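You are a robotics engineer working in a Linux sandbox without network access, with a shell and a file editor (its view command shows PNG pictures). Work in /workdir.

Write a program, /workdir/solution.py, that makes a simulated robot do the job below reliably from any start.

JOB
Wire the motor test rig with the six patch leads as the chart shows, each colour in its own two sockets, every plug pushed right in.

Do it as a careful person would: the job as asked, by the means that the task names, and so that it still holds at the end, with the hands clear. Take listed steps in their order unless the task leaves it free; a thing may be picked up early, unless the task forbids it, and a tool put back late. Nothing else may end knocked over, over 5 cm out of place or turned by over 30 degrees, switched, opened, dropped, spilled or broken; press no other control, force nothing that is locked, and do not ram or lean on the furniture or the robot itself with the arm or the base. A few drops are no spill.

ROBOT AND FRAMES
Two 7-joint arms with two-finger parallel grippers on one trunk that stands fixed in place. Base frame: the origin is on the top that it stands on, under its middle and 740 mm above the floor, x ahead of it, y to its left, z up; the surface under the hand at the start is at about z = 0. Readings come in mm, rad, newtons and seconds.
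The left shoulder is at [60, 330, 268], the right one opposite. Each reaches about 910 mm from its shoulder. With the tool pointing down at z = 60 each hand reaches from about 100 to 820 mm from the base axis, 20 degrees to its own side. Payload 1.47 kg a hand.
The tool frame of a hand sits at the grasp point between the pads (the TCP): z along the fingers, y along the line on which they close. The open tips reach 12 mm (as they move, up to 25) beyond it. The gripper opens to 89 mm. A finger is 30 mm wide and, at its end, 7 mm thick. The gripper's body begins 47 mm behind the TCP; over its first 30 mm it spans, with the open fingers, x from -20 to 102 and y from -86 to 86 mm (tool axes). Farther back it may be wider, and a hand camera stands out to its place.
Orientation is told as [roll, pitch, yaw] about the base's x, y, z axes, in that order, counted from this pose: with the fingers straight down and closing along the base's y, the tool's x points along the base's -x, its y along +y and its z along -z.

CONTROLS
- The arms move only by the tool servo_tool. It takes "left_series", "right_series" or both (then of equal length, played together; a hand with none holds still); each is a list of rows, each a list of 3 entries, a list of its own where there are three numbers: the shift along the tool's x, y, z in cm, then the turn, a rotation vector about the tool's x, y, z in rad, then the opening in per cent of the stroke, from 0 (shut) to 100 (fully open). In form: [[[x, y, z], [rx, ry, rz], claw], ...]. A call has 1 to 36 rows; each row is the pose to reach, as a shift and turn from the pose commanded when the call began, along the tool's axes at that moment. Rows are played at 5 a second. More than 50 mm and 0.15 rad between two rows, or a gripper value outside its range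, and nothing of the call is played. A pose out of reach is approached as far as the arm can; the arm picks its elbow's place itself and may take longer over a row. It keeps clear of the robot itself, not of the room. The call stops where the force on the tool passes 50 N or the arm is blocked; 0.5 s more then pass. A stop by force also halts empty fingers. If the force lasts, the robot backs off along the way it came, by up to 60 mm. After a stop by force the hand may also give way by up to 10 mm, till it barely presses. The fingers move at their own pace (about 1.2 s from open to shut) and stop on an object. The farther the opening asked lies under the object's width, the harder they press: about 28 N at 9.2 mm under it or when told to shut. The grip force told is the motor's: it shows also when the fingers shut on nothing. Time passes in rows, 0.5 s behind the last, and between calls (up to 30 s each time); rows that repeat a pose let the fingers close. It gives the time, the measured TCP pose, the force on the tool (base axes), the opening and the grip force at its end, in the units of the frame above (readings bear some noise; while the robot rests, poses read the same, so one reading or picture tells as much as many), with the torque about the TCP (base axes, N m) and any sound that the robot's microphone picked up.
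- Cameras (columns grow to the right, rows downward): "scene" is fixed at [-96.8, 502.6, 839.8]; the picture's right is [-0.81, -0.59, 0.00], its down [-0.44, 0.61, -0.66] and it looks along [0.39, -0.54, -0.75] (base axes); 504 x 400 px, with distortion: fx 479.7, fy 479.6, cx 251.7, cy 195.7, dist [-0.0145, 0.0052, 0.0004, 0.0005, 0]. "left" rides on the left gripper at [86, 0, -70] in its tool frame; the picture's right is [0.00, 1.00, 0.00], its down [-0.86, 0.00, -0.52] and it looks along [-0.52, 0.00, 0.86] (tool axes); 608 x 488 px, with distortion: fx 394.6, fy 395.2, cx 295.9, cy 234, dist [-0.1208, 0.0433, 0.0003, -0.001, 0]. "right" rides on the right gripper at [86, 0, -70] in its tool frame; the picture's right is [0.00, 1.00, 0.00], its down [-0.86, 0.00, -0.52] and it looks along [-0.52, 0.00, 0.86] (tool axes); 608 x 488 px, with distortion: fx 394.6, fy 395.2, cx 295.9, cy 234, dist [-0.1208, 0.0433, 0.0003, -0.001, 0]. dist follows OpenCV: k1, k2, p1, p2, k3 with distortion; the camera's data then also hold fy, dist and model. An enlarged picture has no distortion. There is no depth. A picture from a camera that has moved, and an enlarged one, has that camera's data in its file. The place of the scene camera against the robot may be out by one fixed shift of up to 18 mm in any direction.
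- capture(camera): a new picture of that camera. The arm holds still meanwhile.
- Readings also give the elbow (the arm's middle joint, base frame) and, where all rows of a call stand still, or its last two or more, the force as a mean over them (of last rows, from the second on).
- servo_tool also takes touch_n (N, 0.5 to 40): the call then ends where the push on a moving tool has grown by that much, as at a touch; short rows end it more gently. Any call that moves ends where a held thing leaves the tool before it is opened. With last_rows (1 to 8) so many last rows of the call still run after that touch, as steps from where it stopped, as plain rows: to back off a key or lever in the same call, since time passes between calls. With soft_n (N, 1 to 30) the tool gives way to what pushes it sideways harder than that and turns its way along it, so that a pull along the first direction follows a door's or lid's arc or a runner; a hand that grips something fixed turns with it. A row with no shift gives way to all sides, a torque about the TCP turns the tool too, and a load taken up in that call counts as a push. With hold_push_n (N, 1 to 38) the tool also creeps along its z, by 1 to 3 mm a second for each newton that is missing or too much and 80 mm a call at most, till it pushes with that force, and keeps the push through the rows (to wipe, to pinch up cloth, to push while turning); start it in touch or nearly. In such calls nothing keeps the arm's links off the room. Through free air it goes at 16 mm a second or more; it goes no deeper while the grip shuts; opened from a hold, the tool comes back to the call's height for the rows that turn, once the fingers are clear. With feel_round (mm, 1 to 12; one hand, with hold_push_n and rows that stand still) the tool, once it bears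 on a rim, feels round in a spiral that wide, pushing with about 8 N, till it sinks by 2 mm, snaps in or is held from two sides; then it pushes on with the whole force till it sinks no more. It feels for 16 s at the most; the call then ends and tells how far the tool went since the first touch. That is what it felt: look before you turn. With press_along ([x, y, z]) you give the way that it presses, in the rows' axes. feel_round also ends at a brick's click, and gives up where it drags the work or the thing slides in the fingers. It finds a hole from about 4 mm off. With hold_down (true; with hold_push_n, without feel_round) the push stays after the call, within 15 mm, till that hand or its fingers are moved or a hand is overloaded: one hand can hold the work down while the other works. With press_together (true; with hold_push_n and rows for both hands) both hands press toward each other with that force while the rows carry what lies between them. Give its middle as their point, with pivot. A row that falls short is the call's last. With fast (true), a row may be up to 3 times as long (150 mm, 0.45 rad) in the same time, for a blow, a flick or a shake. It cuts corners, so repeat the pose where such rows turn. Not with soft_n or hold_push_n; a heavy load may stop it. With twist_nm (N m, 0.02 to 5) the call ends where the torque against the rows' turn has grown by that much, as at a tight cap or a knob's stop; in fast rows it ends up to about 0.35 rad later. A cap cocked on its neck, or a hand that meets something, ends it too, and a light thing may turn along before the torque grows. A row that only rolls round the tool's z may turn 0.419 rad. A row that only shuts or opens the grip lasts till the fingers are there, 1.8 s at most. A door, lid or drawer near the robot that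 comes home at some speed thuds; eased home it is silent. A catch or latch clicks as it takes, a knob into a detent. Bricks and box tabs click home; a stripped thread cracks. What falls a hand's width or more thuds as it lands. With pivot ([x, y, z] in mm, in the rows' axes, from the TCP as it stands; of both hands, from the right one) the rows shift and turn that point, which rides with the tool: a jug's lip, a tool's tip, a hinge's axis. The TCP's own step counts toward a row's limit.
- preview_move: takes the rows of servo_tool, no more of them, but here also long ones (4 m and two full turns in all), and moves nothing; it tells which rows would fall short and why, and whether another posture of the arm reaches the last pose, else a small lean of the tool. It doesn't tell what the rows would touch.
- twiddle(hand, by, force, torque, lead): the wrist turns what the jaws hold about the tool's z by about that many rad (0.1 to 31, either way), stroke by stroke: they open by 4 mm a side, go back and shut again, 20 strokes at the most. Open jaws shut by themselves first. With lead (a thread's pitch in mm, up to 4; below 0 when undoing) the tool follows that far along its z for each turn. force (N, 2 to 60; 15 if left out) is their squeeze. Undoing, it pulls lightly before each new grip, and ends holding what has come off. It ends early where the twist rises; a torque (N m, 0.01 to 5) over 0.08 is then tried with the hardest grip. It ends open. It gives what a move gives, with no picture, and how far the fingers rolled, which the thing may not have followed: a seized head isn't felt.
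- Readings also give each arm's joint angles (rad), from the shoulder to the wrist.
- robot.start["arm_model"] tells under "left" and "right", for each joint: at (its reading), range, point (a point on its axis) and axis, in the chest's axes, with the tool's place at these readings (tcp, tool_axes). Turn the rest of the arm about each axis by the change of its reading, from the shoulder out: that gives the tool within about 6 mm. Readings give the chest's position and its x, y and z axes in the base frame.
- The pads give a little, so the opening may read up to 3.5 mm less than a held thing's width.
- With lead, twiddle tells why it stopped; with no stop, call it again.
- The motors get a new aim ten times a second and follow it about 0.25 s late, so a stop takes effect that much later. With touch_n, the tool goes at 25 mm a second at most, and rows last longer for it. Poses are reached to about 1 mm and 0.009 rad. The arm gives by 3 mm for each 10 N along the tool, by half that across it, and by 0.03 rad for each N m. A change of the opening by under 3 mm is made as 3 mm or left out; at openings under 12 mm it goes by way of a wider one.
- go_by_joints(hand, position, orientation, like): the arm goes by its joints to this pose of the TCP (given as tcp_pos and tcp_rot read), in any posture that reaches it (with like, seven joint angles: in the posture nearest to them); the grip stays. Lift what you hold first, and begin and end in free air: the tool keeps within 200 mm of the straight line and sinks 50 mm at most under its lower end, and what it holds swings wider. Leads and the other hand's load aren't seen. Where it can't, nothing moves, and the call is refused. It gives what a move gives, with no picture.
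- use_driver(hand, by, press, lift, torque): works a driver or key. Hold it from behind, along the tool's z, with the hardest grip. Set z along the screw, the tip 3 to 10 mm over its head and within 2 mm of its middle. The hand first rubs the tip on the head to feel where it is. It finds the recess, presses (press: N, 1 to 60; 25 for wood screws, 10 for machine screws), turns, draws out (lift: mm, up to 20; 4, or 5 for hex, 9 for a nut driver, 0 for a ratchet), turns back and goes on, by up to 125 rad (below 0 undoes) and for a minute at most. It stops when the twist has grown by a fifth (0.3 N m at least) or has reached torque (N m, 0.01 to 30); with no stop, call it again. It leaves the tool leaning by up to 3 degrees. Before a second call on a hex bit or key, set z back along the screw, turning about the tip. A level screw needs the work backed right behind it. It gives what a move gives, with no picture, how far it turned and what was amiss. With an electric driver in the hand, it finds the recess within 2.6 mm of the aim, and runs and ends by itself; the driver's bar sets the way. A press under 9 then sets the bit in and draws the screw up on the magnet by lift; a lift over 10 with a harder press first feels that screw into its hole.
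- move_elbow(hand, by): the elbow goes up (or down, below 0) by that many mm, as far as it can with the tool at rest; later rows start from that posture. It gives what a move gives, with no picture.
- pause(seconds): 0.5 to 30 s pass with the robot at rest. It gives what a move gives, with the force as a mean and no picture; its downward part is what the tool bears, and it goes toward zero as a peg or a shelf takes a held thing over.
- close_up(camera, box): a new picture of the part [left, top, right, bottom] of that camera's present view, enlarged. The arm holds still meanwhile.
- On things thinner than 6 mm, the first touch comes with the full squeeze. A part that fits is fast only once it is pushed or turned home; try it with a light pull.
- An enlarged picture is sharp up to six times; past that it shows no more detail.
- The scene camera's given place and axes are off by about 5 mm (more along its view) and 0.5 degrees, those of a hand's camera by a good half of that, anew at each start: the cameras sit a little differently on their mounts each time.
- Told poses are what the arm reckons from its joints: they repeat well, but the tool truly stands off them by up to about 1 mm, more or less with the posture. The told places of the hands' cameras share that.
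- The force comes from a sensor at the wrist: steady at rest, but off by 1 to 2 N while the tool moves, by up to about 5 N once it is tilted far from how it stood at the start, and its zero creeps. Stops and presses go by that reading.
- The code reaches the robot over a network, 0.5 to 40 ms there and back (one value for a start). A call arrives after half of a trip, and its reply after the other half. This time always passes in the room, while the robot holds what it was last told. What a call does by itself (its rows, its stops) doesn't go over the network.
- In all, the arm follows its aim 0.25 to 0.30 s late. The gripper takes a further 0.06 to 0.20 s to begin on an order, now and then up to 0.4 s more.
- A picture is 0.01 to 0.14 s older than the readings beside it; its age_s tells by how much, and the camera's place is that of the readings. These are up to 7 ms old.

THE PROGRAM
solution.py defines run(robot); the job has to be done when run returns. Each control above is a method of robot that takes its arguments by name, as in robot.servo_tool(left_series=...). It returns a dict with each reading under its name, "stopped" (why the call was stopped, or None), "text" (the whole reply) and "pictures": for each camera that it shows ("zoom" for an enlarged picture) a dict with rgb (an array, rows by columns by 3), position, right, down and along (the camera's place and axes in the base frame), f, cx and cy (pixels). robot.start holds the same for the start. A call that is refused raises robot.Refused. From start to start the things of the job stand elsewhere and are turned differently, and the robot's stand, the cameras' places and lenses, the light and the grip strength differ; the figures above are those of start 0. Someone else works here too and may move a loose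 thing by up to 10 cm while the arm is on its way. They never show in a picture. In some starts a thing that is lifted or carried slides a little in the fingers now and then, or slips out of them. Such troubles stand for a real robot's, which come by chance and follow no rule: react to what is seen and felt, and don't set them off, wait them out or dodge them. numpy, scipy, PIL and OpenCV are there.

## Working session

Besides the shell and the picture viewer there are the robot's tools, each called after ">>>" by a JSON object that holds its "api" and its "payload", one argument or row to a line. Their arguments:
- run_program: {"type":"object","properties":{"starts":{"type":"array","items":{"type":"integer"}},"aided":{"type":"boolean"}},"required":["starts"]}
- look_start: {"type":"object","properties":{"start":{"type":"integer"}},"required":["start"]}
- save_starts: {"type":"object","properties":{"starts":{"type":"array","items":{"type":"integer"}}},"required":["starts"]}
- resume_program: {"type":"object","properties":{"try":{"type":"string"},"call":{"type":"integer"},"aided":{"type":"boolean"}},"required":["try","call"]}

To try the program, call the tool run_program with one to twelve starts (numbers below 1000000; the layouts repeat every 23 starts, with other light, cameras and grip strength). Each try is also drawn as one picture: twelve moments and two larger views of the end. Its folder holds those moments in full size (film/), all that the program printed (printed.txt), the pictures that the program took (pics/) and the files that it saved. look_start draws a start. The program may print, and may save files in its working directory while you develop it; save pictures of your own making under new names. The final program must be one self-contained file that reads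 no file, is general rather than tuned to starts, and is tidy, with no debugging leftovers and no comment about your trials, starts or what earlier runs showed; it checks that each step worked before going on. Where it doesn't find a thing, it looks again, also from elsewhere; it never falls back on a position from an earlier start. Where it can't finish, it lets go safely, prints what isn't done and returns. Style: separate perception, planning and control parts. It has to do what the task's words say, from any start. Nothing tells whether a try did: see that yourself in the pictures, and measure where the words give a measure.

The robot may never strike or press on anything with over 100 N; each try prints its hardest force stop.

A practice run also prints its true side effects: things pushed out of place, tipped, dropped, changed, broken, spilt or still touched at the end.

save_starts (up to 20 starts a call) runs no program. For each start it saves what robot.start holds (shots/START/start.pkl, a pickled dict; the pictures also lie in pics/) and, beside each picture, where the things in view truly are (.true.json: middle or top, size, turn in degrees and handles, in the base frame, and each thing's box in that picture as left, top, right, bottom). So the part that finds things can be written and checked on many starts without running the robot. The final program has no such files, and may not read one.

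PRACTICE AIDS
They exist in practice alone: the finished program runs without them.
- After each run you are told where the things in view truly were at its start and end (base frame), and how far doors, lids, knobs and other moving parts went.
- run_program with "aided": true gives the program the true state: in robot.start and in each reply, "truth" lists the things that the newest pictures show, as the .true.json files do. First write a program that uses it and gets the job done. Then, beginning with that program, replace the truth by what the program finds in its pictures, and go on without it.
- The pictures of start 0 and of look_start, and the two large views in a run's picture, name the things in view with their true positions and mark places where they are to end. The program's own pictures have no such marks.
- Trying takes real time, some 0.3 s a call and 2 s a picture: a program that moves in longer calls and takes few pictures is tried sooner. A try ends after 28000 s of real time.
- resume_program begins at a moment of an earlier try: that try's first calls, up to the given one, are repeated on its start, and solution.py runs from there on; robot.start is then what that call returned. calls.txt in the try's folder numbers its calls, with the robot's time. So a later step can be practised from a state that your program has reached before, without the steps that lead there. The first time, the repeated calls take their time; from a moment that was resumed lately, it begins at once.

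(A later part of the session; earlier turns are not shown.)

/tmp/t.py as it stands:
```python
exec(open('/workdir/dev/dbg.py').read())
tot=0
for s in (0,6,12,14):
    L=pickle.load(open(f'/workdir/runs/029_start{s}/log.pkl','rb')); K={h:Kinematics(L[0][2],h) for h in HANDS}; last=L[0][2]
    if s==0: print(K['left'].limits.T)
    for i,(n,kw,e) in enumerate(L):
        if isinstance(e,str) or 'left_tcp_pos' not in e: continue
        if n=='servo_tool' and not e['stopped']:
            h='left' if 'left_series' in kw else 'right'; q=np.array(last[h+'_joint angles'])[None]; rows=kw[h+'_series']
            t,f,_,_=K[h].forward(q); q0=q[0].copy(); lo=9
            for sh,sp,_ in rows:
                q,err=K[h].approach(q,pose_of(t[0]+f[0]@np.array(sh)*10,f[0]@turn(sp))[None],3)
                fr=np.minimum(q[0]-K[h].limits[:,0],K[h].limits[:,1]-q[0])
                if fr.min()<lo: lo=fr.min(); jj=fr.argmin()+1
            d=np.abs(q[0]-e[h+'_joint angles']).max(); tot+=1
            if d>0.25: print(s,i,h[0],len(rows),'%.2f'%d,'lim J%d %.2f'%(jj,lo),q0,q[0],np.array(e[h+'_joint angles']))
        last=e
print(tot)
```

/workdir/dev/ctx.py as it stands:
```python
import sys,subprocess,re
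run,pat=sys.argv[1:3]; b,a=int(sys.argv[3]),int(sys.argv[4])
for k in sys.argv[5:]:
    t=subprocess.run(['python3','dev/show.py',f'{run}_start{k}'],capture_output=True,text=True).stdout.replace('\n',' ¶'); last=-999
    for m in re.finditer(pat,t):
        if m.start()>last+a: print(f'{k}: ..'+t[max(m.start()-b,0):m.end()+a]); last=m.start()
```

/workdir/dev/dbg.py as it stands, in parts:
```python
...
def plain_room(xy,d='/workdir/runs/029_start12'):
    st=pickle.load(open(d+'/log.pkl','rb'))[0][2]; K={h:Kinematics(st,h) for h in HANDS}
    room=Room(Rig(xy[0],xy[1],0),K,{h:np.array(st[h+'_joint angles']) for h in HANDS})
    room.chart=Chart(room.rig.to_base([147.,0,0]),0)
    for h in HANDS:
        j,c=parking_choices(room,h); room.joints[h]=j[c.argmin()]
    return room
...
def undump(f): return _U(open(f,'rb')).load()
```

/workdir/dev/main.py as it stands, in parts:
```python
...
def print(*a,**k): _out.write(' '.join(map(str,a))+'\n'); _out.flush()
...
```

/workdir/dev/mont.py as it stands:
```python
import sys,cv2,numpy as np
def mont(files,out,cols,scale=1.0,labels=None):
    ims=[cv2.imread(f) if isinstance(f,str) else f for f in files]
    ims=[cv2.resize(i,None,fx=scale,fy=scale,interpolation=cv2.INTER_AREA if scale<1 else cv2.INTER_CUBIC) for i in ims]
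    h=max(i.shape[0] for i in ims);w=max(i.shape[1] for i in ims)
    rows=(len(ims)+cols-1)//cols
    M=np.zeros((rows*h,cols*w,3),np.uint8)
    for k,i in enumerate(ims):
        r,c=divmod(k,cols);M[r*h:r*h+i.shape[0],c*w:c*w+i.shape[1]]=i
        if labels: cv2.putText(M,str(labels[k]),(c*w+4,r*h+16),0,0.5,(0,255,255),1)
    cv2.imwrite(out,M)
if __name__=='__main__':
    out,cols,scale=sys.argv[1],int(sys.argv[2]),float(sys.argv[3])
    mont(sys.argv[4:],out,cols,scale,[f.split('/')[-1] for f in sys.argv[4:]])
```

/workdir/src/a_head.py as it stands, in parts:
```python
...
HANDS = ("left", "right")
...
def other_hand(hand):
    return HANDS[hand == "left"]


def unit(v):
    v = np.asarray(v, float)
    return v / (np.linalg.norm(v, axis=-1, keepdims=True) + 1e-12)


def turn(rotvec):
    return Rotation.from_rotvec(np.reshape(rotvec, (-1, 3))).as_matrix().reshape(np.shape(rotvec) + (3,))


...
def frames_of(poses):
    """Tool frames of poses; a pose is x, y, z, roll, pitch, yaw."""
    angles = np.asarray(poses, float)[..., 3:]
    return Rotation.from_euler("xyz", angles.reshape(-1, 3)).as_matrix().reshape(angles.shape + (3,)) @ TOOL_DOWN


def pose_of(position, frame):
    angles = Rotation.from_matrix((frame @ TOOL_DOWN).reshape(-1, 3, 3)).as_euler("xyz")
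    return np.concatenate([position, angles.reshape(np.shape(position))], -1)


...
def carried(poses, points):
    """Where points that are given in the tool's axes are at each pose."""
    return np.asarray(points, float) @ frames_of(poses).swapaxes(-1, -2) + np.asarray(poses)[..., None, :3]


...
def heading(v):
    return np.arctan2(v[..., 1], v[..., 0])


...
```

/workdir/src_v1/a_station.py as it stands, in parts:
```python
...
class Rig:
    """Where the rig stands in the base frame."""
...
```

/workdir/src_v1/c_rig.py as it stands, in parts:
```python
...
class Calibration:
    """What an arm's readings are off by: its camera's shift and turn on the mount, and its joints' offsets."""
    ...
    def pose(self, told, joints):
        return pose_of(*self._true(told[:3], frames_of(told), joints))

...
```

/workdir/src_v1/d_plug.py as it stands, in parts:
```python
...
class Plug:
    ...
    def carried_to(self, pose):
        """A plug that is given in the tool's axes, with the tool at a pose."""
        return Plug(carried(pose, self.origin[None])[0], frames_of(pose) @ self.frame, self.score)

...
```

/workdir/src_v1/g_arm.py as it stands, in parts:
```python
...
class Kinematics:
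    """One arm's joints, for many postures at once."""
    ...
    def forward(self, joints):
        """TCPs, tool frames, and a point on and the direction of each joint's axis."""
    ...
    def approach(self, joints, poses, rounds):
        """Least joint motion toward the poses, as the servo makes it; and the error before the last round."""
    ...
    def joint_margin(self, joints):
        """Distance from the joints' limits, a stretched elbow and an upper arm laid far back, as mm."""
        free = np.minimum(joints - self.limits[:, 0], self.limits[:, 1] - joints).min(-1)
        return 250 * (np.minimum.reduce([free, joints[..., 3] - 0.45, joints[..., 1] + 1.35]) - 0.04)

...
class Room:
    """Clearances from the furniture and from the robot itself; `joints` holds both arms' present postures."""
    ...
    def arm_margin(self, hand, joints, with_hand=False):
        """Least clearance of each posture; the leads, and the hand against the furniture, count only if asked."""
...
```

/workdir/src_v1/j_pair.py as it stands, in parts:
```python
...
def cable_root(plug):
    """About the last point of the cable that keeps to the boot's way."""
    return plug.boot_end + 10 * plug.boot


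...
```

View /workdir/view/a.png

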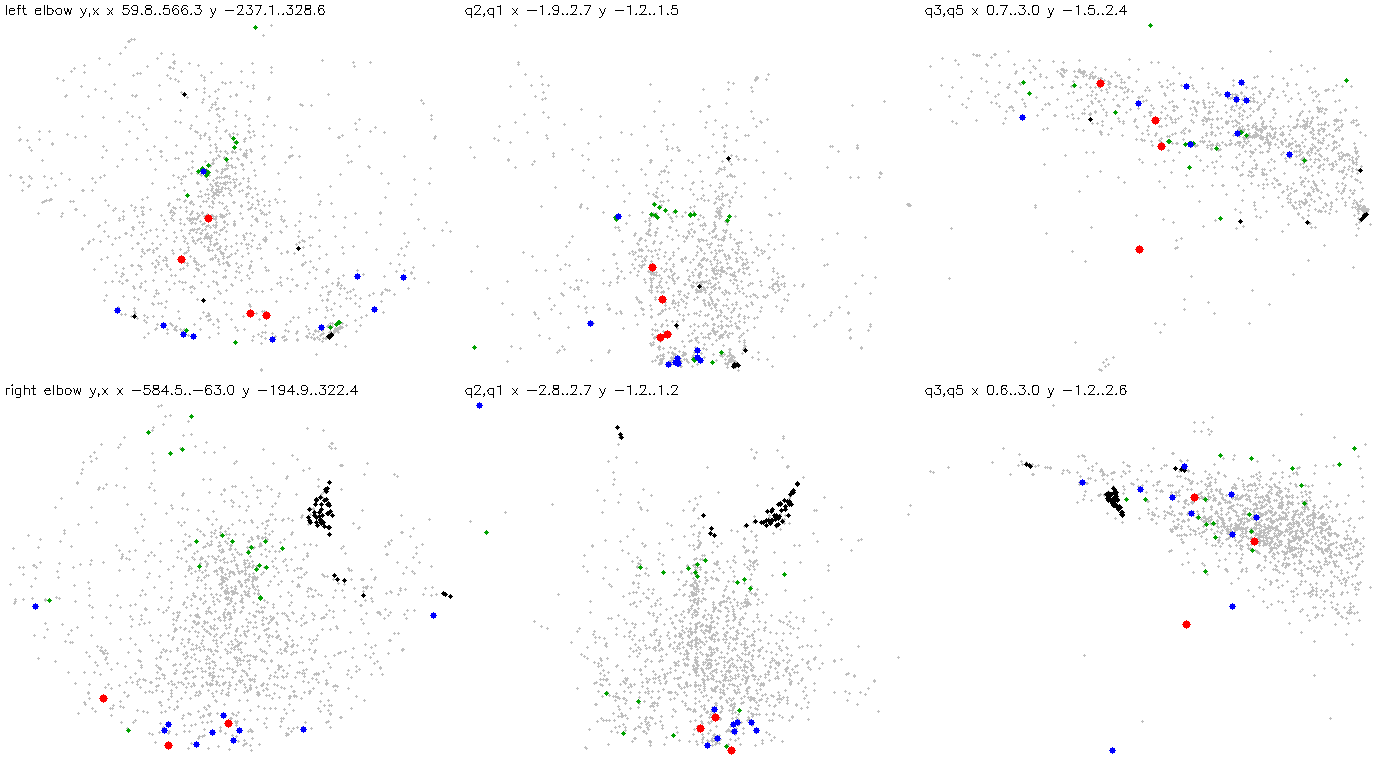

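```bash
cd /workdir/dev; cat > gbj4.py <<'E'
from dbg import *
rows=pickle.load(open('gbj.pkl','rb')); K=plain_room((330,-15)).kinematics
for r in rows:
    P=K[r['h']].forward(r['aim'][None])[2][0]; r['wr']=np.linalg.norm((P[4]-P[0])[:2]); r['ws']=np.linalg.norm(P[4]-P[1]); r['q1a']=r['aim'][1]; r['q3']=r['aim'][3]; r['q5']=abs(r['aim'][5]); r['ex']=P[3,0]
def tab(k,edges,sel=lambda r:True):
    print(k)
    for lo,hi in itertools.pairwise(edges):
        o=np.array([r['off'] for r in rows if lo<r[k]<=hi and sel(r)]); print(f'  {lo}..{hi} n{len(o)} >.15:{((o>.15)&(o<9)).sum()} >.27:{((o>.27)&(o<9)).sum()} >1:{((o>1)&(o<9)).sum()} ref:{(o==9).sum()}')
tab('wr',[0,40,60,80,100,120,140,170,200,999])
ok=lambda r:r['wr']>120
tab('q1a',[-2,-1.1,-1,-.9,-.8,0,3],ok); tab('q3',[0,2.7,2.8,2.9,2.95,3,3.2],ok); tab('dev',[0,150,180,200,999],ok); tab('ap',[-99,30,40,50,60,70,999],ok); tab('self',[-99,30,40,50,999],ok); tab('stand',[-99,35,45,55,65,999],ok)
for r in rows:
    if ok(r) and .27<r['off']<9: print(r['d'],r['i'],round(r['wr']),r['aim'].round(1),r['q1'].round(1))
E
python3 gbj4.py
```

```text
wr
  0..40 n2 >.15:1 >.27:1 >1:1 ref:0
  40..60 n3 >.15:1 >.27:1 >1:1 ref:0
  60..80 n30 >.15:4 >.27:4 >1:1 ref:0
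  80..100 n39 >.15:2 >.27:2 >1:0 ref:0
  100..120 n53 >.15:5 >.27:5 >1:1 ref:0
  120..140 n49 >.15:1 >.27:0 >1:0 ref:0
  140..170 n330 >.15:7 >.27:3 >1:1 ref:81
  170..200 n791 >.15:4 >.27:3 >1:1 ref:12
  200..999 n2559 >.15:31 >.27:9 >1:1 ref:73
q1a
  -2..-1.1 n233 >.15:9 >.27:3 >1:1 ref:80
  -1.1..-1 n153 >.15:7 >.27:6 >1:0 ref:12
  -1..-0.9 n163 >.15:1 >.27:0 >1:0 ref:0
  -0.9..-0.8 n221 >.15:1 >.27:1 >1:0 ref:1
  -0.8..0 n2295 >.15:9 >.27:2 >1:2 ref:1
  0..3 n664 >.15:16 >.27:3 >1:0 ref:72
q3
  0..2.7 n2894 >.15:42 >.27:15 >1:3 ref:74
  2.7..2.8 n308 >.15:0 >.27:0 >1:0 ref:0
  2.8..2.9 n219 >.15:1 >.27:0 >1:0 ref:0
  2.9..2.95 n100 >.15:0 >.27:0 >1:0 ref:0
  2.95..3 n178 >.15:0 >.27:0 >1:0 ref:92
  3..3.2 n30 >.15:0 >.27:0 >1:0 ref:0
dev
  0..150 n3583 >.15:42 >.27:14 >1:2 ref:164
  150..180 n52 >.15:0 >.27:0 >1:0 ref:0
  180..200 n27 >.15:0 >.27:0 >1:0 ref:0
  200..999 n67 >.15:1 >.27:1 >1:1 ref:2
ap
  -99..30 n40 >.15:0 >.27:0 >1:0 ref:14
  30..40 n115 >.15:2 >.27:0 >1:0 ref:30
  40..50 n149 >.15:6 >.27:3 >1:1 ref:16
  50..60 n145 >.15:4 >.27:3 >1:0 ref:7
  60..70 n116 >.15:2 >.27:1 >1:0 ref:10
  70..999 n3164 >.15:29 >.27:8 >1:2 ref:89
self
  -99..30 n141 >.15:0 >.27:0 >1:0 ref:60
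  30..40 n101 >.15:0 >.27:0 >1:0 ref:20
  40..50 n100 >.15:2 >.27:0 >1:0 ref:0
  50..999 n3387 >.15:41 >.27:15 >1:3 ref:86
stand
  -99..35 n28 >.15:0 >.27:0 >1:0 ref:5
  35..45 n151 >.15:2 >.27:0 >1:0 ref:56
  45..55 n117 >.15:3 >.27:2 >1:0 ref:22
  55..65 n89 >.15:2 >.27:1 >1:0 ref:4
  65..999 n3344 >.15:36 >.27:12 >1:3 ref:79
031_start12 85 171 [-0.5 -0.7  0.1  1.9  0.8  1.1 -0. ] [ 1.8 -0.6 -0.7  1.2  2.2 -1.4 -2.1]
032_start12 47 179 [ 1.9  1.2 -2.7  2.   0.8  1.9  2.5] [ 2.3  1.  -2.7  2.   0.6  1.7  2.7]
/032_start6 5 393 [ 1.4  0.  -0.3  2.1  0.1  1.1 -0.5] [ 1.   0.   0.1  2.1  0.1  1.1 -0.5]
/033_start6 6 393 [ 1.4  0.  -0.3  2.1  0.1  1.1 -0.5] [ 0.9  0.   0.1  2.1  0.1  1.1 -0.5]
/034_start1 109 175 [ 0.4 -1.1  0.5  2.3  0.3  1.2 -2.9] [ 0.7 -1.   0.4  2.3 -0.   1.2 -2.6]
/034_start1 1055 326 [ 1.  -1.1  0.5  1.2 -0.8  1.4 -1.3] [ 1.4 -0.8  0.8  1.1 -1.4  1.7 -1.1]
/034_start1 1151 226 [-0.7 -0.4  0.   1.6 -0.1  1.8  1.5] [ 0.8 -0.1 -0.   2.2 -0.3  0.8  1.4]
034_start11 627 262 [ 0.2 -1.   0.7  1.9 -0.2  1.6 -2.5] [ 1.  -0.6  0.5  1.9 -0.7  1.9 -2. ]
034_start14 458 163 [ 0.8 -1.1  0.5  2.6 -1.   1.  -0.9] [ 1.3 -0.9  0.3  2.5 -1.2  1.4 -0.7]
034_start20 496 216 [ 0.  -1.   0.5  1.8  0.2  1.7 -2. ] [ 0.5 -0.8  0.5  1.8 -0.1  1.7 -1.7]
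034_start20 497 276 [ 0.1 -1.1  0.8  2.   0.2  1.4 -2.4] [ 0.4 -0.8  0.7  2.  -0.1  1.4 -2.1]
/034_start3 244 167 [ 0.5 -1.1  0.5  2.3  0.2  1.2 -2.8] [ 0.8 -1.   0.4  2.3 -0.   1.2 -2.6]
/034_start5 503 249 [ 0.4 -1.   0.5  1.4 -0.3  1.8 -1.2] [ 0.8 -0.8  0.6  1.4 -0.7  2.  -0.9]
/034_start5 1149 239 [ 0.6 -0.8 -0.6  1.8 -0.2  1.5 -1.7] [ 1.6 -1.  -1.1  2.5 -0.8  1.2 -1.8]
/034_start9 140 151 [ 0.4 -1.2  0.4  2.4  0.3  1.1  2.9] [ 1.3 -0.4  0.2  1.9  2.5 -1.3  0.6]
```

```bash
cd /workdir/dev; cat > gbj5.py <<'E'
from dbg import *
rows=pickle.load(open('gbj.pkl','rb')); K=plain_room((330,-15)).kinematics
seen=set(); R=[]
for r in rows:
    key=(r['d'],r['h'],tuple((r['aim'][:6]*2).round(0)),r['off']==9)
    if key in seen or r['i']>1148 and r['d'][-1] in '15': continue
    seen.add(key); R.append(r)
    P=K[r['h']].forward(r['aim'][None])[2][0]; w=P[4]-P[1]; r['w']=w; r['el']=np.degrees(np.arctan2(w[2],np.linalg.norm(w[:2]))); r['q1a']=r['aim'][1]; r['wx']=P[4][0]; r['wz']=w[2]; r['e']=P[3]-P[1]
rows=R
def tab(k,edges,sel=lambda r:True):
    print(k,end=': ')
    for lo,hi in itertools.pairwise(edges):
        o=np.array([r['off'] for r in rows if lo<r[k]<=hi and sel(r)]); print(f'[{lo}..{hi} n{len(o)} {((o>.15)&(o<9)).sum()}/{((o>.27)&(o<9)).sum()}/{((o>1)&(o<9)).sum()} r{(o==9).sum()}]',end=' ')
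    print()
tab('el',[-90,30,40,45,50,55,60,65,70,90]); tab('wx',[-300,0,40,80,120,160,200,999])
tab('q1a',[-2,-1.1,-1,-.9,-.8,-.6,0,3],lambda r:r['el']>45); tab('q1a',[-2,-1.1,-1,-.9,-.8,-.6,0,3],lambda r:r['el']<=45)
for r in rows:
    if .2<r['off']<9 and abs(r['aim'][1])>.1: print(r['d'][-8:],r['i'],r['h'][0],'%.1f'%r['off'],round(r['el']),r['w'].round(),r['e'].round(),r['aim'][1].round(1),'ap %d st %d'%(r['ag'],r['stand']))
E
python3 gbj5.py
```

```text
el: [-90..30 n1199 15/2/0 r10] [30..40 n518 0/0/0 r3] [40..45 n147 1/0/0 r0] [45..50 n151 2/0/0 r0] [50..55 n102 2/1/0 r0] [55..60 n75 4/3/0 r0] [60..65 n65 6/4/0 r1] [65..70 n60 6/3/2 r0] [70..90 n171 12/12/4 r0] 
wx: [-300..0 n40 6/5/0 r1] [0..40 n51 13/6/1 r1] [40..80 n75 4/4/3 r2] [80..120 n117 5/4/1 r1] [120..160 n185 2/2/0 r1] [160..200 n267 0/0/0 r6] [200..999 n1749 18/4/1 r2] 
q1a: [-2..-1.1 n89 15/9/1 r0] [-1.1..-1 n88 9/8/1 r0] [-1..-0.9 n80 5/4/3 r0] [-0.9..-0.8 n63 0/0/0 r1] [-0.8..-0.6 n115 1/1/1 r0] [-0.6..0 n173 0/0/0 r0] [0..3 n16 2/1/0 r0] 
q1a: [-2..-1.1 n31 0/0/0 r2] [-1.1..-1 n47 0/0/0 r1] [-1..-0.9 n61 0/0/0 r0] [-0.9..-0.8 n123 0/0/0 r0] [-0.8..-0.6 n303 0/0/0 r0] [-0.6..0 n815 5/0/0 r1] [0..3 n484 11/2/0 r9] 
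_start12 85 l 2.4 69 [166.  40. 441.] [-116.  -72.  264.] -0.7 ap 402 st 209
_start12 47 r 0.4 67 [140. 111. 416.] [-53. 247. 157.] 1.2 ap 189 st 97
3_start6 225 l 0.2 64 [ -43. -151.  327.] [-222.  106.  167.] -1.1 ap 67 st 105
4_start1 109 r 0.3 63 [-36. 172. 347.] [-226.  -71.  180.] -1.1 ap 52 st 120
4_start1 439 l 0.5 75 [ 79. -52. 358.] [-199. -146.  166.] -1.2 ap 54 st 105
4_start1 1052 l 3.0 85 [ 12. -39. 479.] [-208.   25.  212.] -1.0 ap 137 st 189
4_start1 1053 l 2.6 82 [ -2. -66. 494.] [-204.    7.  216.] -0.9 ap 104 st 150
4_start1 1055 l 0.6 57 [-286.  155.  505.] [-146.  183.  185.] -1.1 ap 353 st 54
_start11 627 r 0.8 56 [-96. 244. 387.] [-229.  -15.  190.] -1.0 ap 73 st 49
_start11 782 r 0.5 75 [ 62.  83. 377.] [-224.   93.  173.] -1.1 ap 54 st 140
_start14 442 l 0.5 75 [ -57. -102.  427.] [-246.   32.  164.] -1.2 ap 107 st 130
_start14 458 l 0.5 57 [ -47. -156.  253.] [-197.  149.  165.] -1.1 ap 40 st 81
_start18 502 l 0.2 65 [ -47. -146.  337.] [-219.  109.  169.] -1.1 ap 79 st 107
_start20 260 l 0.2 66 [ -46. -146.  337.] [-220.  108.  169.] -1.1 ap 82 st 108
_start20 462 l 0.5 75 [ 47. -88. 364.] [-239.  -70.  162.] -1.2 ap 46 st 153
_start20 496 r 0.5 65 [-81. 200. 457.] [-225.   17.  194.] -1.0 ap 72 st 67
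_start20 497 r 0.3 52 [-73. 266. 348.] [-241.   10.  175.] -1.1 ap 58 st 58
_start20 537 r 0.2 60 [-194.   70.  350.] [ -30. -208.  211.] -0.9 ap 102 st 63
_start20 781 r 3.2 86 [  1.  28. 439.] [-178. -143.  191.] -1.1 ap 121 st 211
_start20 783 r 0.9 80 [ -9.  68. 383.] [ -39. -224.  192.] -1.0 ap 144 st 50
4_start3 244 l 0.3 64 [ -44. -161.  337.] [-227.   88.  171.] -1.1 ap 65 st 97
4_start3 377 l 0.2 54 [ -57. -278.  394.] [-232.  -67.  174.] -1.1 ap 119 st 40
4_start3 800 l 0.5 78 [ 51. -55. 356.] [-242.  -59.  163.] -1.2 ap 78 st 166
4_start5 111 r 0.3 79 [ 38.  58. 347.] [-247.  -33.  163.] -1.2 ap 84 st 175
4_start5 503 r 0.4 64 [-230.   93.  505.] [-217.  -66.  192.] -1.0 ap 188 st 76
4_start9 140 r 2.4 65 [-31. 147. 324.] [-248.  -67.  150.] -1.2 ap 49 st 161
4_start9 141 r 0.4 79 [-55.  89. 524.] [-202.   -1.  218.] -0.9 ap 248 st 99
4_start9 142 r 1.3 77 [ 30.  96. 440.] [-215.    4.  206.] -1.0 ap 129 st 153
4_start9 263 l 0.3 65 [ -48. -150.  337.] [-227.   99.  165.] -1.1 ap 86 st 104
4_start9 645 r 0.2 68 [-42. 128. 336.] [-225. -114.  158.] -1.2 ap 105 st 162
```

```bash
cd /workdir/dev; cat > taut.py <<'E'
from dbg import *
import re
out=[]
for d in sorted(glob.glob('/workdir/runs/034_start*')):
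    log=pickle.load(open(d+'/log.pkl','rb')); K={h:Kinematics(log[0][2],h) for h in HANDS}; place,err=pickle.load(open(d+'/cal2.pkl','rb')); cal={h:Calibration(K[h],err[h]) for h in HANDS}
    for f in sorted(glob.glob(d+'/plan_descent*.pkl')):
        n=int(f[-8:-4]); room,poses,helds,errand,first=undump(f); tr=[]
        for i in range(n,n+9):
            o=log[i][2]
            if isinstance(o,str) or log[i][0]!='servo_tool' or min(o[h+'_opening'] for h in HANDS)<1 or max(o[h+'_opening'] for h in HANDS)>14: break
            if not all(helds.values()): break
            P={h:helds[h].carried_to(cal[h].pose(np.r_[o[h+'_tcp_pos'],o[h+'_tcp_rot']],np.array(o[h+'_joint angles']))) for h in HANDS}
            a,b=P.values(); v=b.boot_end-a.boot_end; F=[np.array(o[h+'_ft_force']) for h in HANDS]
            tr.append((i,np.linalg.norm(v),np.linalg.norm(cable_root(a)-cable_root(b)),np.degrees(np.arccos(a.boot@unit(v))),np.degrees(np.arccos(-b.boot@unit(v))),np.linalg.norm(F[0]),np.linalg.norm(F[1]),first[0]))
        if tr:
            w=max(tr,key=lambda t:min(t[5:7])); out.append((d[-7:],)+w+(tr[0][2],))
out.sort(key=lambda t:-min(t[6:8]))
for t in out[:14]: print('%s %d ends %d roots %d ang %d %d F %.1f %.1f first %s start %d'%t)
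print(len(out), np.percentile([t[-1] for t in out],[0,25,50,75,100]))
E
python3 taut.py
```

```text
_start1 297 ends 111 roots 106 ang 82 54 F 23.3 20.0 first r start 154
_start1 307 ends 94 roots 77 ang 34 26 F 19.5 18.7 first l start 100
_start1 307 ends 94 roots 77 ang 34 26 F 19.5 18.7 first l start 78
start15 221 ends 90 roots 79 ang 54 56 F 16.5 16.7 first l start 143
start15 221 ends 90 roots 79 ang 54 56 F 16.5 16.7 first l start 79
_start9 512 ends 139 roots 139 ang 134 49 F 11.5 9.4 first l start 144
start20 290 ends 112 roots 111 ang 90 77 F 7.1 7.0 first l start 150
start14 946 ends 135 roots 134 ang 122 42 F 6.8 7.0 first l start 157
start14 946 ends 135 roots 134 ang 122 42 F 6.8 7.0 first r start 134
_start2 200 ends 139 roots 141 ang 133 59 F 4.6 5.9 first l start 154
start11 846 ends 140 roots 147 ang 130 87 F 3.4 3.1 first l start 160
_start2 1043 ends 151 roots 152 ang 47 145 F 3.1 2.2 first r start 143
start11 659 ends 147 roots 152 ang 74 139 F 1.9 4.0 first r start 158
start11 267 ends 135 roots 134 ang 81 84 F 2.0 1.8 first l start 144
84 [ 78.83 136.2  150.73 157.95 186.94]
```

```bash
cd /workdir/dev; cat > taut2.py <<'E'
from dbg import *
out=[]; seqs=[]
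for d in sorted(glob.glob('/workdir/runs/03[34]_start*')):
    log=pickle.load(open(d+'/log.pkl','rb')); K={h:Kinematics(log[0][2],h) for h in HANDS}; place,err=pickle.load(open(d+'/cal2.pkl','rb')); cal={h:Calibration(K[h],err[h]) for h in HANDS}
    pose=lambda o,h: cal[h].pose(np.r_[o[h+'_tcp_pos'],o[h+'_tcp_rot']],np.array(o[h+'_joint angles']))
    lastn=-99
    for f in sorted(glob.glob(d+'/plan_descent*.pkl')):
        n=int(f[-8:-4]); room,poses,helds,errand,first=undump(f)
        if n<lastn+14: continue
        R={h:[pose(log[n][2],h)] for h in HANDS}; F=0
        for i in range(n+1,n+9):
            nm,kw,o=log[i]
            if isinstance(o,str) or nm!='servo_tool' or max(o[h+'_opening'] for h in HANDS)>14 or kw.get('hold_push_n'): break
            cnt=max(len(kw.get(h+'_series',[])) for h in HANDS)
            for h in HANDS:
                p=pose(log[i-1][2],h); fr=frames_of(p)
                R[h]+=[pose_of(p[:3]+fr@np.array(r[0])*10,fr@turn(np.array(r[1]))) for r in kw[h+'_series']] if h+'_series' in kw else [p]*cnt
            F=max(F,min(np.linalg.norm(o[h+'_ft_force']) for h in HANDS))
            if kw.get('touch_n'): break
        if len(R['left'])>10: lastn=n; seqs.append((d[-10:],n,first,{h:np.array(R[h]) for h in HANDS},helds,F))
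pickle.dump(seqs,open('seqs.pkl','wb'))
seqs.sort(key=lambda s:-s[-1])
for d,n,first,R,helds,F in seqs[:4]+seqs[20:22]:
    print(d,n,first,'F %.1f'%F)
    for h in (first,other_hand(first)):
        g=other_hand(h); far=carried(R[g],helds[g].boot_end[None]); v=np.einsum('nj,njk->nk',far[:,0]-R[h][:,:3],frames_of(R[h]))-helds[h].boot_end; k=np.linspace(0,len(v)-1,12).astype(int)
        print('  boot',helds[h].boot.round(1),'pin',helds[h].pin.round(1),'az',np.degrees(np.unwrap(heading(v)))[k].round().astype(int),'z',(unit(v)[k,2]*10).round().astype(int))
    print('  span',np.linalg.norm(v,axis=1)[k].round().astype(int))
E
python3 taut2.py
```

```text
034_start1 291 right F 20.0
  boot [0.7 0.5 0.5] pin [-0.6 -0.   0.8] az [-111 -131 -159 -190 -213 -233 -250 -271 -284 -296 -299 -301] z [-5 -4 -3 -1 -1 -1 -1  0  0 -3 -4 -4]
  boot [ 1. -0. -0.] pin [0. 0. 1.] az [19 12 22 26 31 37 39 38 37 47 57 79] z [10 10 10  9  9  9  9  9  9 10 10 10]
  span [147 142 135 127 122 117 112 108 105 114 119 125]
034_start1 305 left F 18.7
  boot [ 1. -0. -0.] pin [0. 0. 1.] az [ 40  33  24  17  12  15  13  10   7   3  -1 -11] z [9 9 8 8 7 7 6 5 5 5 6 6]
  boot [0.7 0.5 0.5] pin [-0.6 -0.   0.8] az [69 67 64 59 53 55 53 49 42 33 21  7] z [-2  0  2  4  6  6  7  8  8  9  9  9]
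  span [108 107 107 107 106  95  96  97  99 101 103 105]
34_start15 217 left F 16.5
  boot [-1.  0.  0.] pin [ 0. -0.  1.] az [-155 -130  -98  -60  -27    1   25   56   90  127  125  129] z [ 1  2  3  3  3  2  2  1  0 -1 -3 -2]
  boot [ 1.  -0.3 -0. ] pin [ 0. -0.  1.] az [ -6   1   6   5   4   0  -7 -15 -18 -14 -26 -16] z [10 10  9  8  8  9  9  9  9  9  9  9]
  span [154 136 124 125 130 132 131 125 116 107  97 105]
034_start9 506 left F 9.4
  boot [-0.6  0.  -0.8] pin [-0.8 -0.   0.6] az [169 165 157 117  73  43   9 -20 -50 -39 -37 -35] z [1 4 8 9 9 8 7 6 5 3 3 3]
  boot [1. 0. 0.] pin [-0. -0.  1.] az [-38 -38 -20  -5  -3  -2   0   3   6   7   8   8] z [10  9  7  5  5  5  5  5  5  8  8  8]
  span [151 141 134 133 133 135 136 135 132 140 144 149]
034_start9 795 right F 1.3
  boot [-0.5  0.  -0.9] pin [-0.9 -0.   0.5] az [144 151 161 186 260 287 308 334 363 394 387 385] z [2 5 7 9 9 9 9 8 8 7 5 4]
  boot [ 0.1 -1.   0.1] pin [-0.9 -0.   0.5] az [-79 -49 -54 -73 -90 -90 -89 -90 -91 -93 -93 -93] z [10  9  8  5  2  1  1  2  2  2  5  5]
  span [164 155 148 142 136 136 137 138 138 136 150 156]
034_start1 344 left F 1.3
  boot [-0.9  0.  -0.3] pin [-0.3 -0.   0.9] az [-160 -187 -227 -252 -250 -247 -247 -249 -254 -262 -263 -265] z [ 0  2  4  4  3  1  0 -2 -3 -6 -6 -6]
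  boot [0.7 0.5 0.5] pin [-0.6 -0.   0.8] az [174 117  21   3  -3  -7 -11 -13 -14 -30 -39 -58] z [10 10  9  8  8  8  8  9  9 10 10 10]
  span [ 96  99 109 116 115 114 113 113 113 128 133 137]
```

```bash
cd /workdir; sed -n '/^class Clutter/,/^def \|^class [^C]/p' src/e_*.py | head -70; grep -n "^HANG\|^SURE_SCORE\|^BODY_\|^PIN_TIP\|^BOOT" src/*.py; sed -n '/^class Plug:/,/^class PlugF/p' src/d_plug.py | head -70; python3 - <<'E'
import pickle,glob,re
for d in sorted(glob.glob('/workdir/runs/034_*')):
    log=pickle.load(open(d+'/log.pkl','rb')); t=' '.join(o['text'] for n,k,o in log if not isinstance(o,str) and o.get('stopped'))
    print(d[-7:],sorted(set(re.findall(r'(?:limit at|leant on something, up to|hardest[^:]*:) ([\d.]+) N',t)),key=float)[-4:],end='; ')
E
```

```text
class Clutter:
    """The leads round a place as a map of heights, from two or more views. A plug that is named is left out,
    and so are black and white on the rig's panels, which are printed in them."""

    CELL, REACH = 1.25, 45.0

    def __init__(self, views, rig, place, colour, plug=None):
        self.low = place[:2] - self.REACH
        ticks = np.arange(0, 2 * self.REACH, self.CELL)
        columns = self.low + grid(ticks, ticks)
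        ground = rig.height(columns)
        levels = np.arange(max(ground.min(), place[2] - 45) + CABLE_RADIUS, place[2] + 32, 1.5)
        points = lifted(np.repeat(columns[:, None], len(levels), 1), levels)
        printed = within(BOARD, rig.to_local(lifted(columns, 0)), 4)
        filled = {c: (levels > ground[:, None] + 1.0) & ~(printed[:, None] & (c in GREYS)) for c in COLOURS}
        for i, view in enumerate(views):
            scale = view.px_per_mm(place)
            uv = view.project(points) + (scale * plug.slides[i] if plug else 0)
            meets, hidden = behind_plug(view.position, points, plug, 1.0) if plug else np.zeros(2, bool)
            for c, image in cable_maps(view, scale).items():
                image = cv2.dilate(cv2.erode(image, disc(0.7 * scale)), disc((1.3 if i else 0.7) * scale))
                there = (sample(image, uv) > 0.5) & view.contains(uv) & ~(meets if c in (colour, *GREYS) else hidden)
                filled[c] &= there | (hidden & (i > 0))
        self.points = {c: points[filled[c]] for c in COLOURS}
        if plug:
            filled[colour] &= np.linalg.norm(points - plug.boot_end - 2 * plug.boot, axis=-1) > 8
        self.tops = (np.any(list(filled.values()), 0) * levels).max(1).reshape(len(ticks), -1).astype(np.float32)

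    def heights(self, points, margin):
        """The height of the highest lead within `margin` of each point; zero where there is none."""
        tops = np.pad(cv2.dilate(self.tops, disc(margin / self.CELL)) if margin else self.tops, 1)
        cells = np.clip(np.round((points[..., :2] - self.low) / self.CELL).astype(int) + 1, 0, len(tops) - 1)
        return tops[cells[..., 0], cells[..., 1]]


def crossing_leads(view, room, colours):
src/d_plug.py:7:BODY_RADIUS, BODY_TOP, BODY_FOOT, FACE_RADIUS = 6.0, -15.0, 9.0, 5.2
src/d_plug.py:8:BODY_MIDDLE = (BODY_TOP + BODY_FOOT) / 2
src/d_plug.py:10:BOOT_END = 16.0
src/e_leads.py:9:SURE_SCORE = 0.55
src/e_zhang.py:6:HANG = 165.0
src/i_grasp.py:12:BOOT_SPHERES = np.array([(7, 0, 0, 3.1), (10, 0, 0, 2.85), (13, 0, 0, 2.6), (16, 0, 0, 2.35)])
class Plug:
    def __init__(self, origin, frame, score=0.0, evidence=0.0, slides=None):
        self.origin, self.frame, self.score, self.evidence = np.asarray(origin, float), frame, score, evidence
        self.slides = slides
        self.boot, self.pin = frame[:, 0], frame[:, 2]
        self.tip = self.origin + PIN_TIP * self.pin
        self.boot_end = self.origin + BOOT_END * self.boot
        self.top = self.origin + BODY_TOP * self.pin
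        self.middle = self.origin + BODY_MIDDLE * self.pin
        self.tilt = float(np.arccos(np.clip(-self.pin[2], -1, 1)))

    def moved(self, shift):
        return Plug(self.origin + shift, self.frame, self.score, self.evidence, self.slides)

    def turned(self, spin, shift):
        return Plug(spin @ self.origin + shift, spin @ self.frame, self.score)

    def seen_from(self, pose):
        """The plug in the axes of the tool at a pose."""
        frame = frames_of(pose)
        return Plug((self.origin - pose[:3]) @ frame, frame.T @ self.frame, self.score)

    def carried_to(self, pose):
        """A plug that is given in the tool's axes, with the tool at a pose."""
        return Plug(carried(pose, self.origin[None])[0], frames_of(pose) @ self.frame, self.score)

    def skin(self):
        """Points on the rims of the body and at the pin's tip."""
        rim = BODY_RADIUS * level(np.arange(24) * np.pi / 12)
        points = np.vstack([rim + (BODY_TOP + 0.7) * UP, rim + (BODY_FOOT - 0.7) * UP, rim / 4 + (PIN_TIP - 1) * UP])
        return points @ self.frame.T + self.origin


def seated_plug(socket, boot):
    """A plug that is right home in a socket, with its boot at about this heading."""
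    boot = level(boot)
    return Plug(socket + BODY_FOOT * UP, np.c_[boot, np.cross(-UP, boot), -UP])


def _passes_cylinder(points, rays, axis, radius, low, high):
    """Whether the lines through the points cut a finite cylinder round a frame axis."""
    across = [i for i in range(3) if i != axis]
    p, d = points[..., across], rays[..., across]
    dd = (d * d).sum(-1) + 1e-9
    middle = -(p * d).sum(-1) / dd
    room = middle ** 2 - ((p * p).sum(-1) - radius ** 2) / dd
    centre = points[..., axis] + middle * rays[..., axis]
    reach = np.sqrt(np.maximum(room, 0)) * np.abs(rays[..., axis])
    return (room > 0) & (centre + reach > low) & (centre - reach < high)


def plug_outline(eyes, step):
    """Outline points, their outward normals, lengths and parts, for camera places in the plug's frame."""
    eyes = eyes[:, None, :]
    pieces = []

    def sides(part, axis, low, high, radii):
        along = np.linspace(low, high, max(2, int((high - low) / step) + 1))
        direction = np.eye(3)[axis]
        spine = along[:, None] * direction
        normal = np.cross(direction, unit(spine - eyes))
        length = np.linalg.norm(normal, axis=-1) * (high - low) / len(along)
        radius = np.linspace(*radii, len(along))[:, None]
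        for sign in (1, -1):
            pieces.append((spine + sign * radius * unit(normal), sign * unit(normal), length, part))

    def rim(part, z, outward, radius, bevel):
        angles = np.linspace(0, 2 * np.pi, max(8, int(2 * np.pi * radius / step)), endpoint=False)
        radial = np.stack([np.cos(angles), np.sin(angles), 0 * angles], -1)
        spine = (radius - bevel) * radial + (z - outward * bevel) * UP
_start1 []; start10 []; start11 ['50']; start14 ['50']; start15 []; start18 []; _start2 ['50']; start20 ['4']; _start3 []; _start4 ['50']; _start5 ['50', '56', '96']; _start9 []; 
```

```bash
cd /workdir; python3 dev/ctx.py 034 'no room to go on' 260 130 10 18 20 | cut -c1-420; cat > dev/u.py <<'E'
from dbg import *
import re
for k in (10,18,20):
    d=f'/workdir/runs/034_start{k}'; log=pickle.load(open(d+'/log.pkl','rb')); K={h:Kinematics(log[0][2],h) for h in HANDS}
    place,err=pickle.load(open(d+'/cal2.pkl','rb')); L=open(d+'/dbg.txt').read().split('\n')
    for j,l in enumerate(L):
        if 'no room' in l:
            n=int(re.match(r'\[(\d+)',L[j-1])[1]); h=l.split()[2]
            for i in range(n,n+6):
                o=log[i][2]
                if isinstance(o,str) or log[i][0]!='servo_tool': break
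                q={g:np.array(o[g+'_joint angles']) for g in HANDS}; room=Room(Rig(*place),K,q)
                print(k,i,h,np.round(o[h+'_tcp_pos']),q[h].round(1),room.arm_margin(h,q[h][None]).round(),K[h].joint_margin(q[h]).round())
E
cd dev; python3 u.py
```

```text
10: ..2,63 .71 61,-70 .67 [white>black, white>red, black>red, black>white] ¶719/1145s measure white d035 [-79 154 46] t27 b-24 s0.35 ¶730/1162s measure white d036 [50 284 28] t75 b6 s0.80; g1.05; lift white left plug 2.6 ; sh 12 ¶737/1176s Setback: the left arm has no room to go on ¶753/1204s hanging white [-9. -29 -128] d038 t83 b13 s0.62; catch 0.5  slant 0 [1. 0. -0.]; nearer [-1.1 2.6 -1.2] 2 d039 t84 b12
18: ..ift blue right plug 3.3 ; sh 11 ¶230/353s hanging blue [22 -21 -139] d007 t95 b85 s0.55; catch 1.1  slant 0 [1. 0. 0.]; nearer [-0.3 -3.9 0.2] 2 d008 t95 b85 s0.65; sh 11; descent 2.5 16 8; dep 7.3; stood 10; IN blue OUT A ¶257/409s Setback: the right arm has no room to go on; inspect 2.1 [1.9 -0.5] d009 t2 b1 s0.68; dep 5.9; stood 9.3; IN blue PLUS; press 6.7 -0.1; SEATED OUT A 3; press 6.3 -0.1; SEATE
20: ..white PULSE; press 5.7 0.4; SEATED SPEED 9; press 6.3 0.2; SEATED PULSE 10 ¶838/1339s search black 155,263 .72 87,238 .61 [] ¶850/1357s measure black d035 [154 264 5.9] t84 b1 s0.71; g1.83; lift black left plug 2.9 ; sh 11 ¶859/1375s Setback: the left arm has no room to go on ¶859/1375s Setback: the left hand can't hold the lead up ¶859/1375s Setback: the left hand can't hold the lead up ¶859/1375s Setb
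10 737 left [331. 158.  52.] [-0.3  0.4  1.1  2.4 -0.7  1.2 -0.2] [120.] 184.0
10 738 left [328. 162. 326.] [-0.4 -0.7  0.8  2.1  0.2  1.6  0. ] [95.] 162.0
10 739 left [345.  61. 425.] [-1.  -0.9  1.   1.6  0.7  2.   1.8] [55.] 107.0
10 740 left [352.  19. 468.] [-1.3 -0.9  0.9  1.3  0.9  2.2  2.7] [74.] 74.0
18 257 right [ 275. -408.  148.] [-0.3 -0.2 -0.6  2.6  0.5  1.4 -0. ] [31.] 134.0
20 859 left [424. 103.  30.] [-2.2 -0.2  2.8  2.7  0.1 -0.2 -2.7] [52.] 52.0
20 860 left [433.  98. 326.] [-1.7  0.2  2.4  1.9 -0.1  1.4 -2.7] [78.] 78.0
20 861 left [376. 127. 326.] [-1.7  0.5  2.5  2.1 -0.3  1.4 -2.7] [68.] 68.0
20 862 left [312. 138. 201.] [-1.7  0.6  2.5  2.6 -0.4  1.1 -2.6] [95.] 95.0
20 863 left [209. 139.  90.] [-1.8  0.7  2.6  3.  -0.5  0.8 -2.4] [34.] 34.0
20 864 left [210. 139.  57.] [-1.7  0.5  2.5  3.  -0.6  0.6 -2.4] [27.] 27.0
```

```bash
cd /workdir/dev; cat > srv.py <<'E'
from dbg import *
data=[]
for d in sorted(glob.glob('/workdir/runs/034_start*')):
    log=pickle.load(open(d+'/log.pkl','rb')); K={h:Kinematics(log[0][2],h) for h in HANDS}; st={}
    for i,(n,kw,o) in enumerate(log):
        if isinstance(o,str): continue
        b=dict(st); st.update(o)
        if n!='servo_tool' or o['stopped']: continue
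        for h in HANDS:
            if h+'_series' in kw and len(kw[h+'_series'])>4:
                q0=np.array(b[h+'_joint angles']); t,f,_,_=K[h].forward(q0[None]); rows=kw[h+'_series']
                R=np.array([pose_of(t[0]+f[0]@np.array(r[0])*10,f[0]@turn(np.array(r[1]))) for r in rows]); R=np.vstack([R,np.tile(R[-1],(22-len(R),1))])
                data.append((h,q0,R,np.array(o[h+'_joint angles']),len(rows),o['clock']-b['clock']))
pickle.dump(data,open('srv.pkl','wb'))
K=plain_room((330,-15)).kinematics
for h in HANDS:
    D=[x for x in data if x[0]==h]; q=np.array([x[1] for x in D]); q0=q.copy(); R=np.array([x[2] for x in D]); q1=np.array([x[3] for x in D])
    for s in range(22): q,_=K[h].approach(q,R[:,s],3)
    e=np.abs(q-q1).max(1); mv=np.abs(q1-q0).max(1); print(h,len(D),np.percentile(e,[50,75,90,97,99,100]),np.percentile(mv,[50,90]))
    for k in np.argsort(-e)[:5]: print('  ',q0[k].round(1),q1[k].round(1),q[k].round(1),D[k][4])
E
python3 srv.py
```

```text
left 917 [0.01 0.02 0.03 0.06 0.08 0.87] [0.39 1.07]
   [-1.2 -0.8  2.   1.6  0.7  1.5  2.7] [-1.9 -1.3  2.3  0.5  0.7  2.3  3. ] [-2.1 -1.6  3.2 -0.   0.   2.5  3.2] 6
   [-1.9 -1.3  2.3  0.5  0.7  2.2  2.9] [-1.9 -1.3  2.3  0.4  0.7  2.3  3. ] [-2.1 -1.   3.1  0.7  0.   2.2  3.2] 6
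   [-0.8  0.   1.7  1.4 -0.   1.8 -0.2] [-0.8  0.   1.8  1.3 -0.   1.9 -1. ] [-0.6  0.1  1.6  1.3 -0.1  1.9 -1. ] 8
   [-1.5 -0.4  2.4  1.8  0.8  0.9 -2.7] [-2.  -1.2  2.6  0.8  1.3  1.8 -2.1] [-2.1 -1.1  2.8  0.8  1.2  1.8 -2.1] 14
   [ 1.6  0.4 -0.4  2.1  0.5  0.5 -0.8] [ 1.2  0.3 -0.1  2.3  2.4  0.5 -2.7] [ 1.1  0.3  0.   2.3  2.4  0.5 -2.7] 7
right 1507 [0.01 0.01 0.02 0.05 0.07 1.66] [0.41 1.01]
   [ 0.2 -0.7  0.8  3.   0.4  0.3  0.4] [ 0.2 -0.3  0.9  2.8 -1.3  0.7  2.4] [-0.2 -1.1  1.6  2.9  0.4  0.3  1.2] 7
   [ 0.9 -0.6 -0.3  2.9 -0.2  0.8  0.8] [ 2.  -1.3 -1.   3.2 -1.6  1.6  2.1] [ 0.9 -0.9  0.4  3.3 -0.5  0.5  1.5] 7
   [-1.4 -0.3  1.3  2.6  0.4  0.7  2.7] [-1.8 -0.3  1.7  2.6  0.5  0.5  2.6] [-1.9 -0.2  1.8  2.6  0.3  0.5  2.7] 7
   [-1.  -0.5  1.1  2.5  0.2  1.7  2.7] [-1.3 -0.3  1.5  2.6  0.2  1.4  2.8] [-1.3 -0.2  1.4  2.6  0.1  1.4  2.9] 5
   [ 0.3 -0.1 -0.   2.6  1.7  1.4 -0.7] [ 0.4 -0.3 -0.1  2.7  1.1  1.3 -1.5] [ 0.2 -0.3 -0.   2.7  1.1  1.3 -1.5] 14
```

```bash
cd /workdir; cat dev/ed.py dev/t.py dev/t3.py; rm -rf src_v2; cp -r src src_v2
```

```text
def sub(f,a,b,n=1):
    f='/workdir/src/'+f; s=open(f).read(); assert s.count(a)>=1,(f,a); open(f,'w').write(s.replace(a,b) if n==0 else s.replace(a,b,n))
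def cut(f,a,b,new=''):
    f='/workdir/src/'+f; s=open(f).read(); i=s.index(a); j=s.index(b,i) if b else len(s); open(f,'w').write(s[:i]+new+s[j:])
from t3 import *
import dbg
dbg.debug=lambda *a,**k: print(*a,end=' ')
for xy,colour,(room,holder,pose,er,plug,cable,held) in cases(int(sys.argv[1])):
    t=time.time(); plan=plan_catch(room,holder,pose,er,plug,cable); t1=time.time()
    print('\n',xy,colour,'tilt %.0f'%np.degrees(plug.tilt),'catch',plan and (float(round(plan[1].cost,1)),round(np.degrees(np.arccos(np.clip(plan[1].held.pin[2],-1,1))))),'%.0fs'%(t1-t),end=' ')
    if not plan: continue
    of,ca=plan; room.joints[holder]=of.postures[-1]; room.joints[ca.hand]=ca.postures[0]
    d=plan_descent(room,{holder:of.route[-1],ca.hand:ca.route[0]},{holder:held,ca.hand:ca.held},er,ca.hand)
    print(d and [float(round(c.cost,1)) for c in d.values()],'%.0fs'%(time.time()-t1),end='')
from dbg import *
import dbg
H=pickle.load(open('hung.pkl','rb')); names=list(WIRING)
def case(f,xy,colour,yaw):
    o,fr,sc=H[f]; h=undump(f); holder='left' if colour in('red','black','white') else 'right'
    room=plain_room(xy); plug=Plug(o,fr); held=h['held']
    er=Errand(room.rig,colour,WIRING[colour],{})
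    pose=pose_with(held.origin,top_place(holder),[0,0,yaw]); plug=plug.turned(*motion(h['pose'],pose))
    j,n=room.kinematics[holder].postures(pose[None],room.joints[holder]); m=room.arm_margin(holder,j)-20*np.abs(j[:,2])
    room.joints[holder]=j[m.argmax()]
    anchor=carried(pose,Hold.of_plug(held).anchor[None])[0]
    s=np.linspace(0,1,30)[:,None]; P=[plug.boot_end,plug.boot_end+30*plug.boot,plug.origin+60*UP,anchor]
    cable=(1-s)**3*P[0]+3*(1-s)**2*s*P[1]+3*(1-s)*s*s*P[2]+s**3*P[3]
    return room,holder,pose,er,plug,cable,held
def cases(seed):
    rng=np.random.default_rng(seed)
    for f,(o,fr,sc) in H.items():
        if sc<0.5: continue
        xy=LAYOUTS[rng.integers(8) if seed<10 else 6+rng.integers(2)]; colour=names[rng.integers(6)]
        yield xy,colour,case(f,xy,colour,rng.uniform(-3,3))
if __name__=='__main__':
  for xy,colour,(room,holder,pose,er,plug,cable,held) in cases(int(sys.argv[1])):
    if plug.tilt<0.7: continue
    plan=plan_catch(room,holder,pose,er,plug,cable)
    if not plan: continue
    of,ca=plan; room.joints[holder]=of.postures[-1]; room.joints[ca.hand]=ca.postures[0]
    poses={holder:of.route[-1],ca.hand:ca.route[0]}; helds={holder:held,ca.hand:ca.held}; first=ca.hand; second=holder; socket=er.sockets[first]
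    def choices(hand,hover):
        line=descent_line(helds[hand].carried_to(poses[hand]).origin,hover,er.sockets[hand])
        return carries_on(cleared_for(room,hand),hand,poses[hand],line,*er.ends(room,hand,helds[hand]),20)
    A=choices(first,lifted(socket,HOVER_Z)); B=choices(second,lifted(socket+145*level(heading(er.sockets[second]-socket)),HOVER_Z))
    R=[]
    for a,b in itertools.product(A,B):
        w=np.minimum(np.arange(len(a.route)),DESCENT_STEPS); home=a.line.corners[-2]
        ap=room.arms_apart({first:a.postures,second:b.postures[w]})
        R.append((a.cost+b.cost,slack(helds,{first:a.route[:home],second:b.route[w[:home]]}),ap.min(),ap.argmin()))
    R=np.array(R).reshape(-1,4)
    print(xy,colour,round(np.degrees(plug.tilt)),'held slant',round(np.degrees(np.arccos(held.pin[2]))),held.boot,len(A),len(B),'best slack',R[R[:,1].argmax()] if len(R) else None,'best apart',R[R[:,2].argmax()] if len(R) else None, er.names)
```

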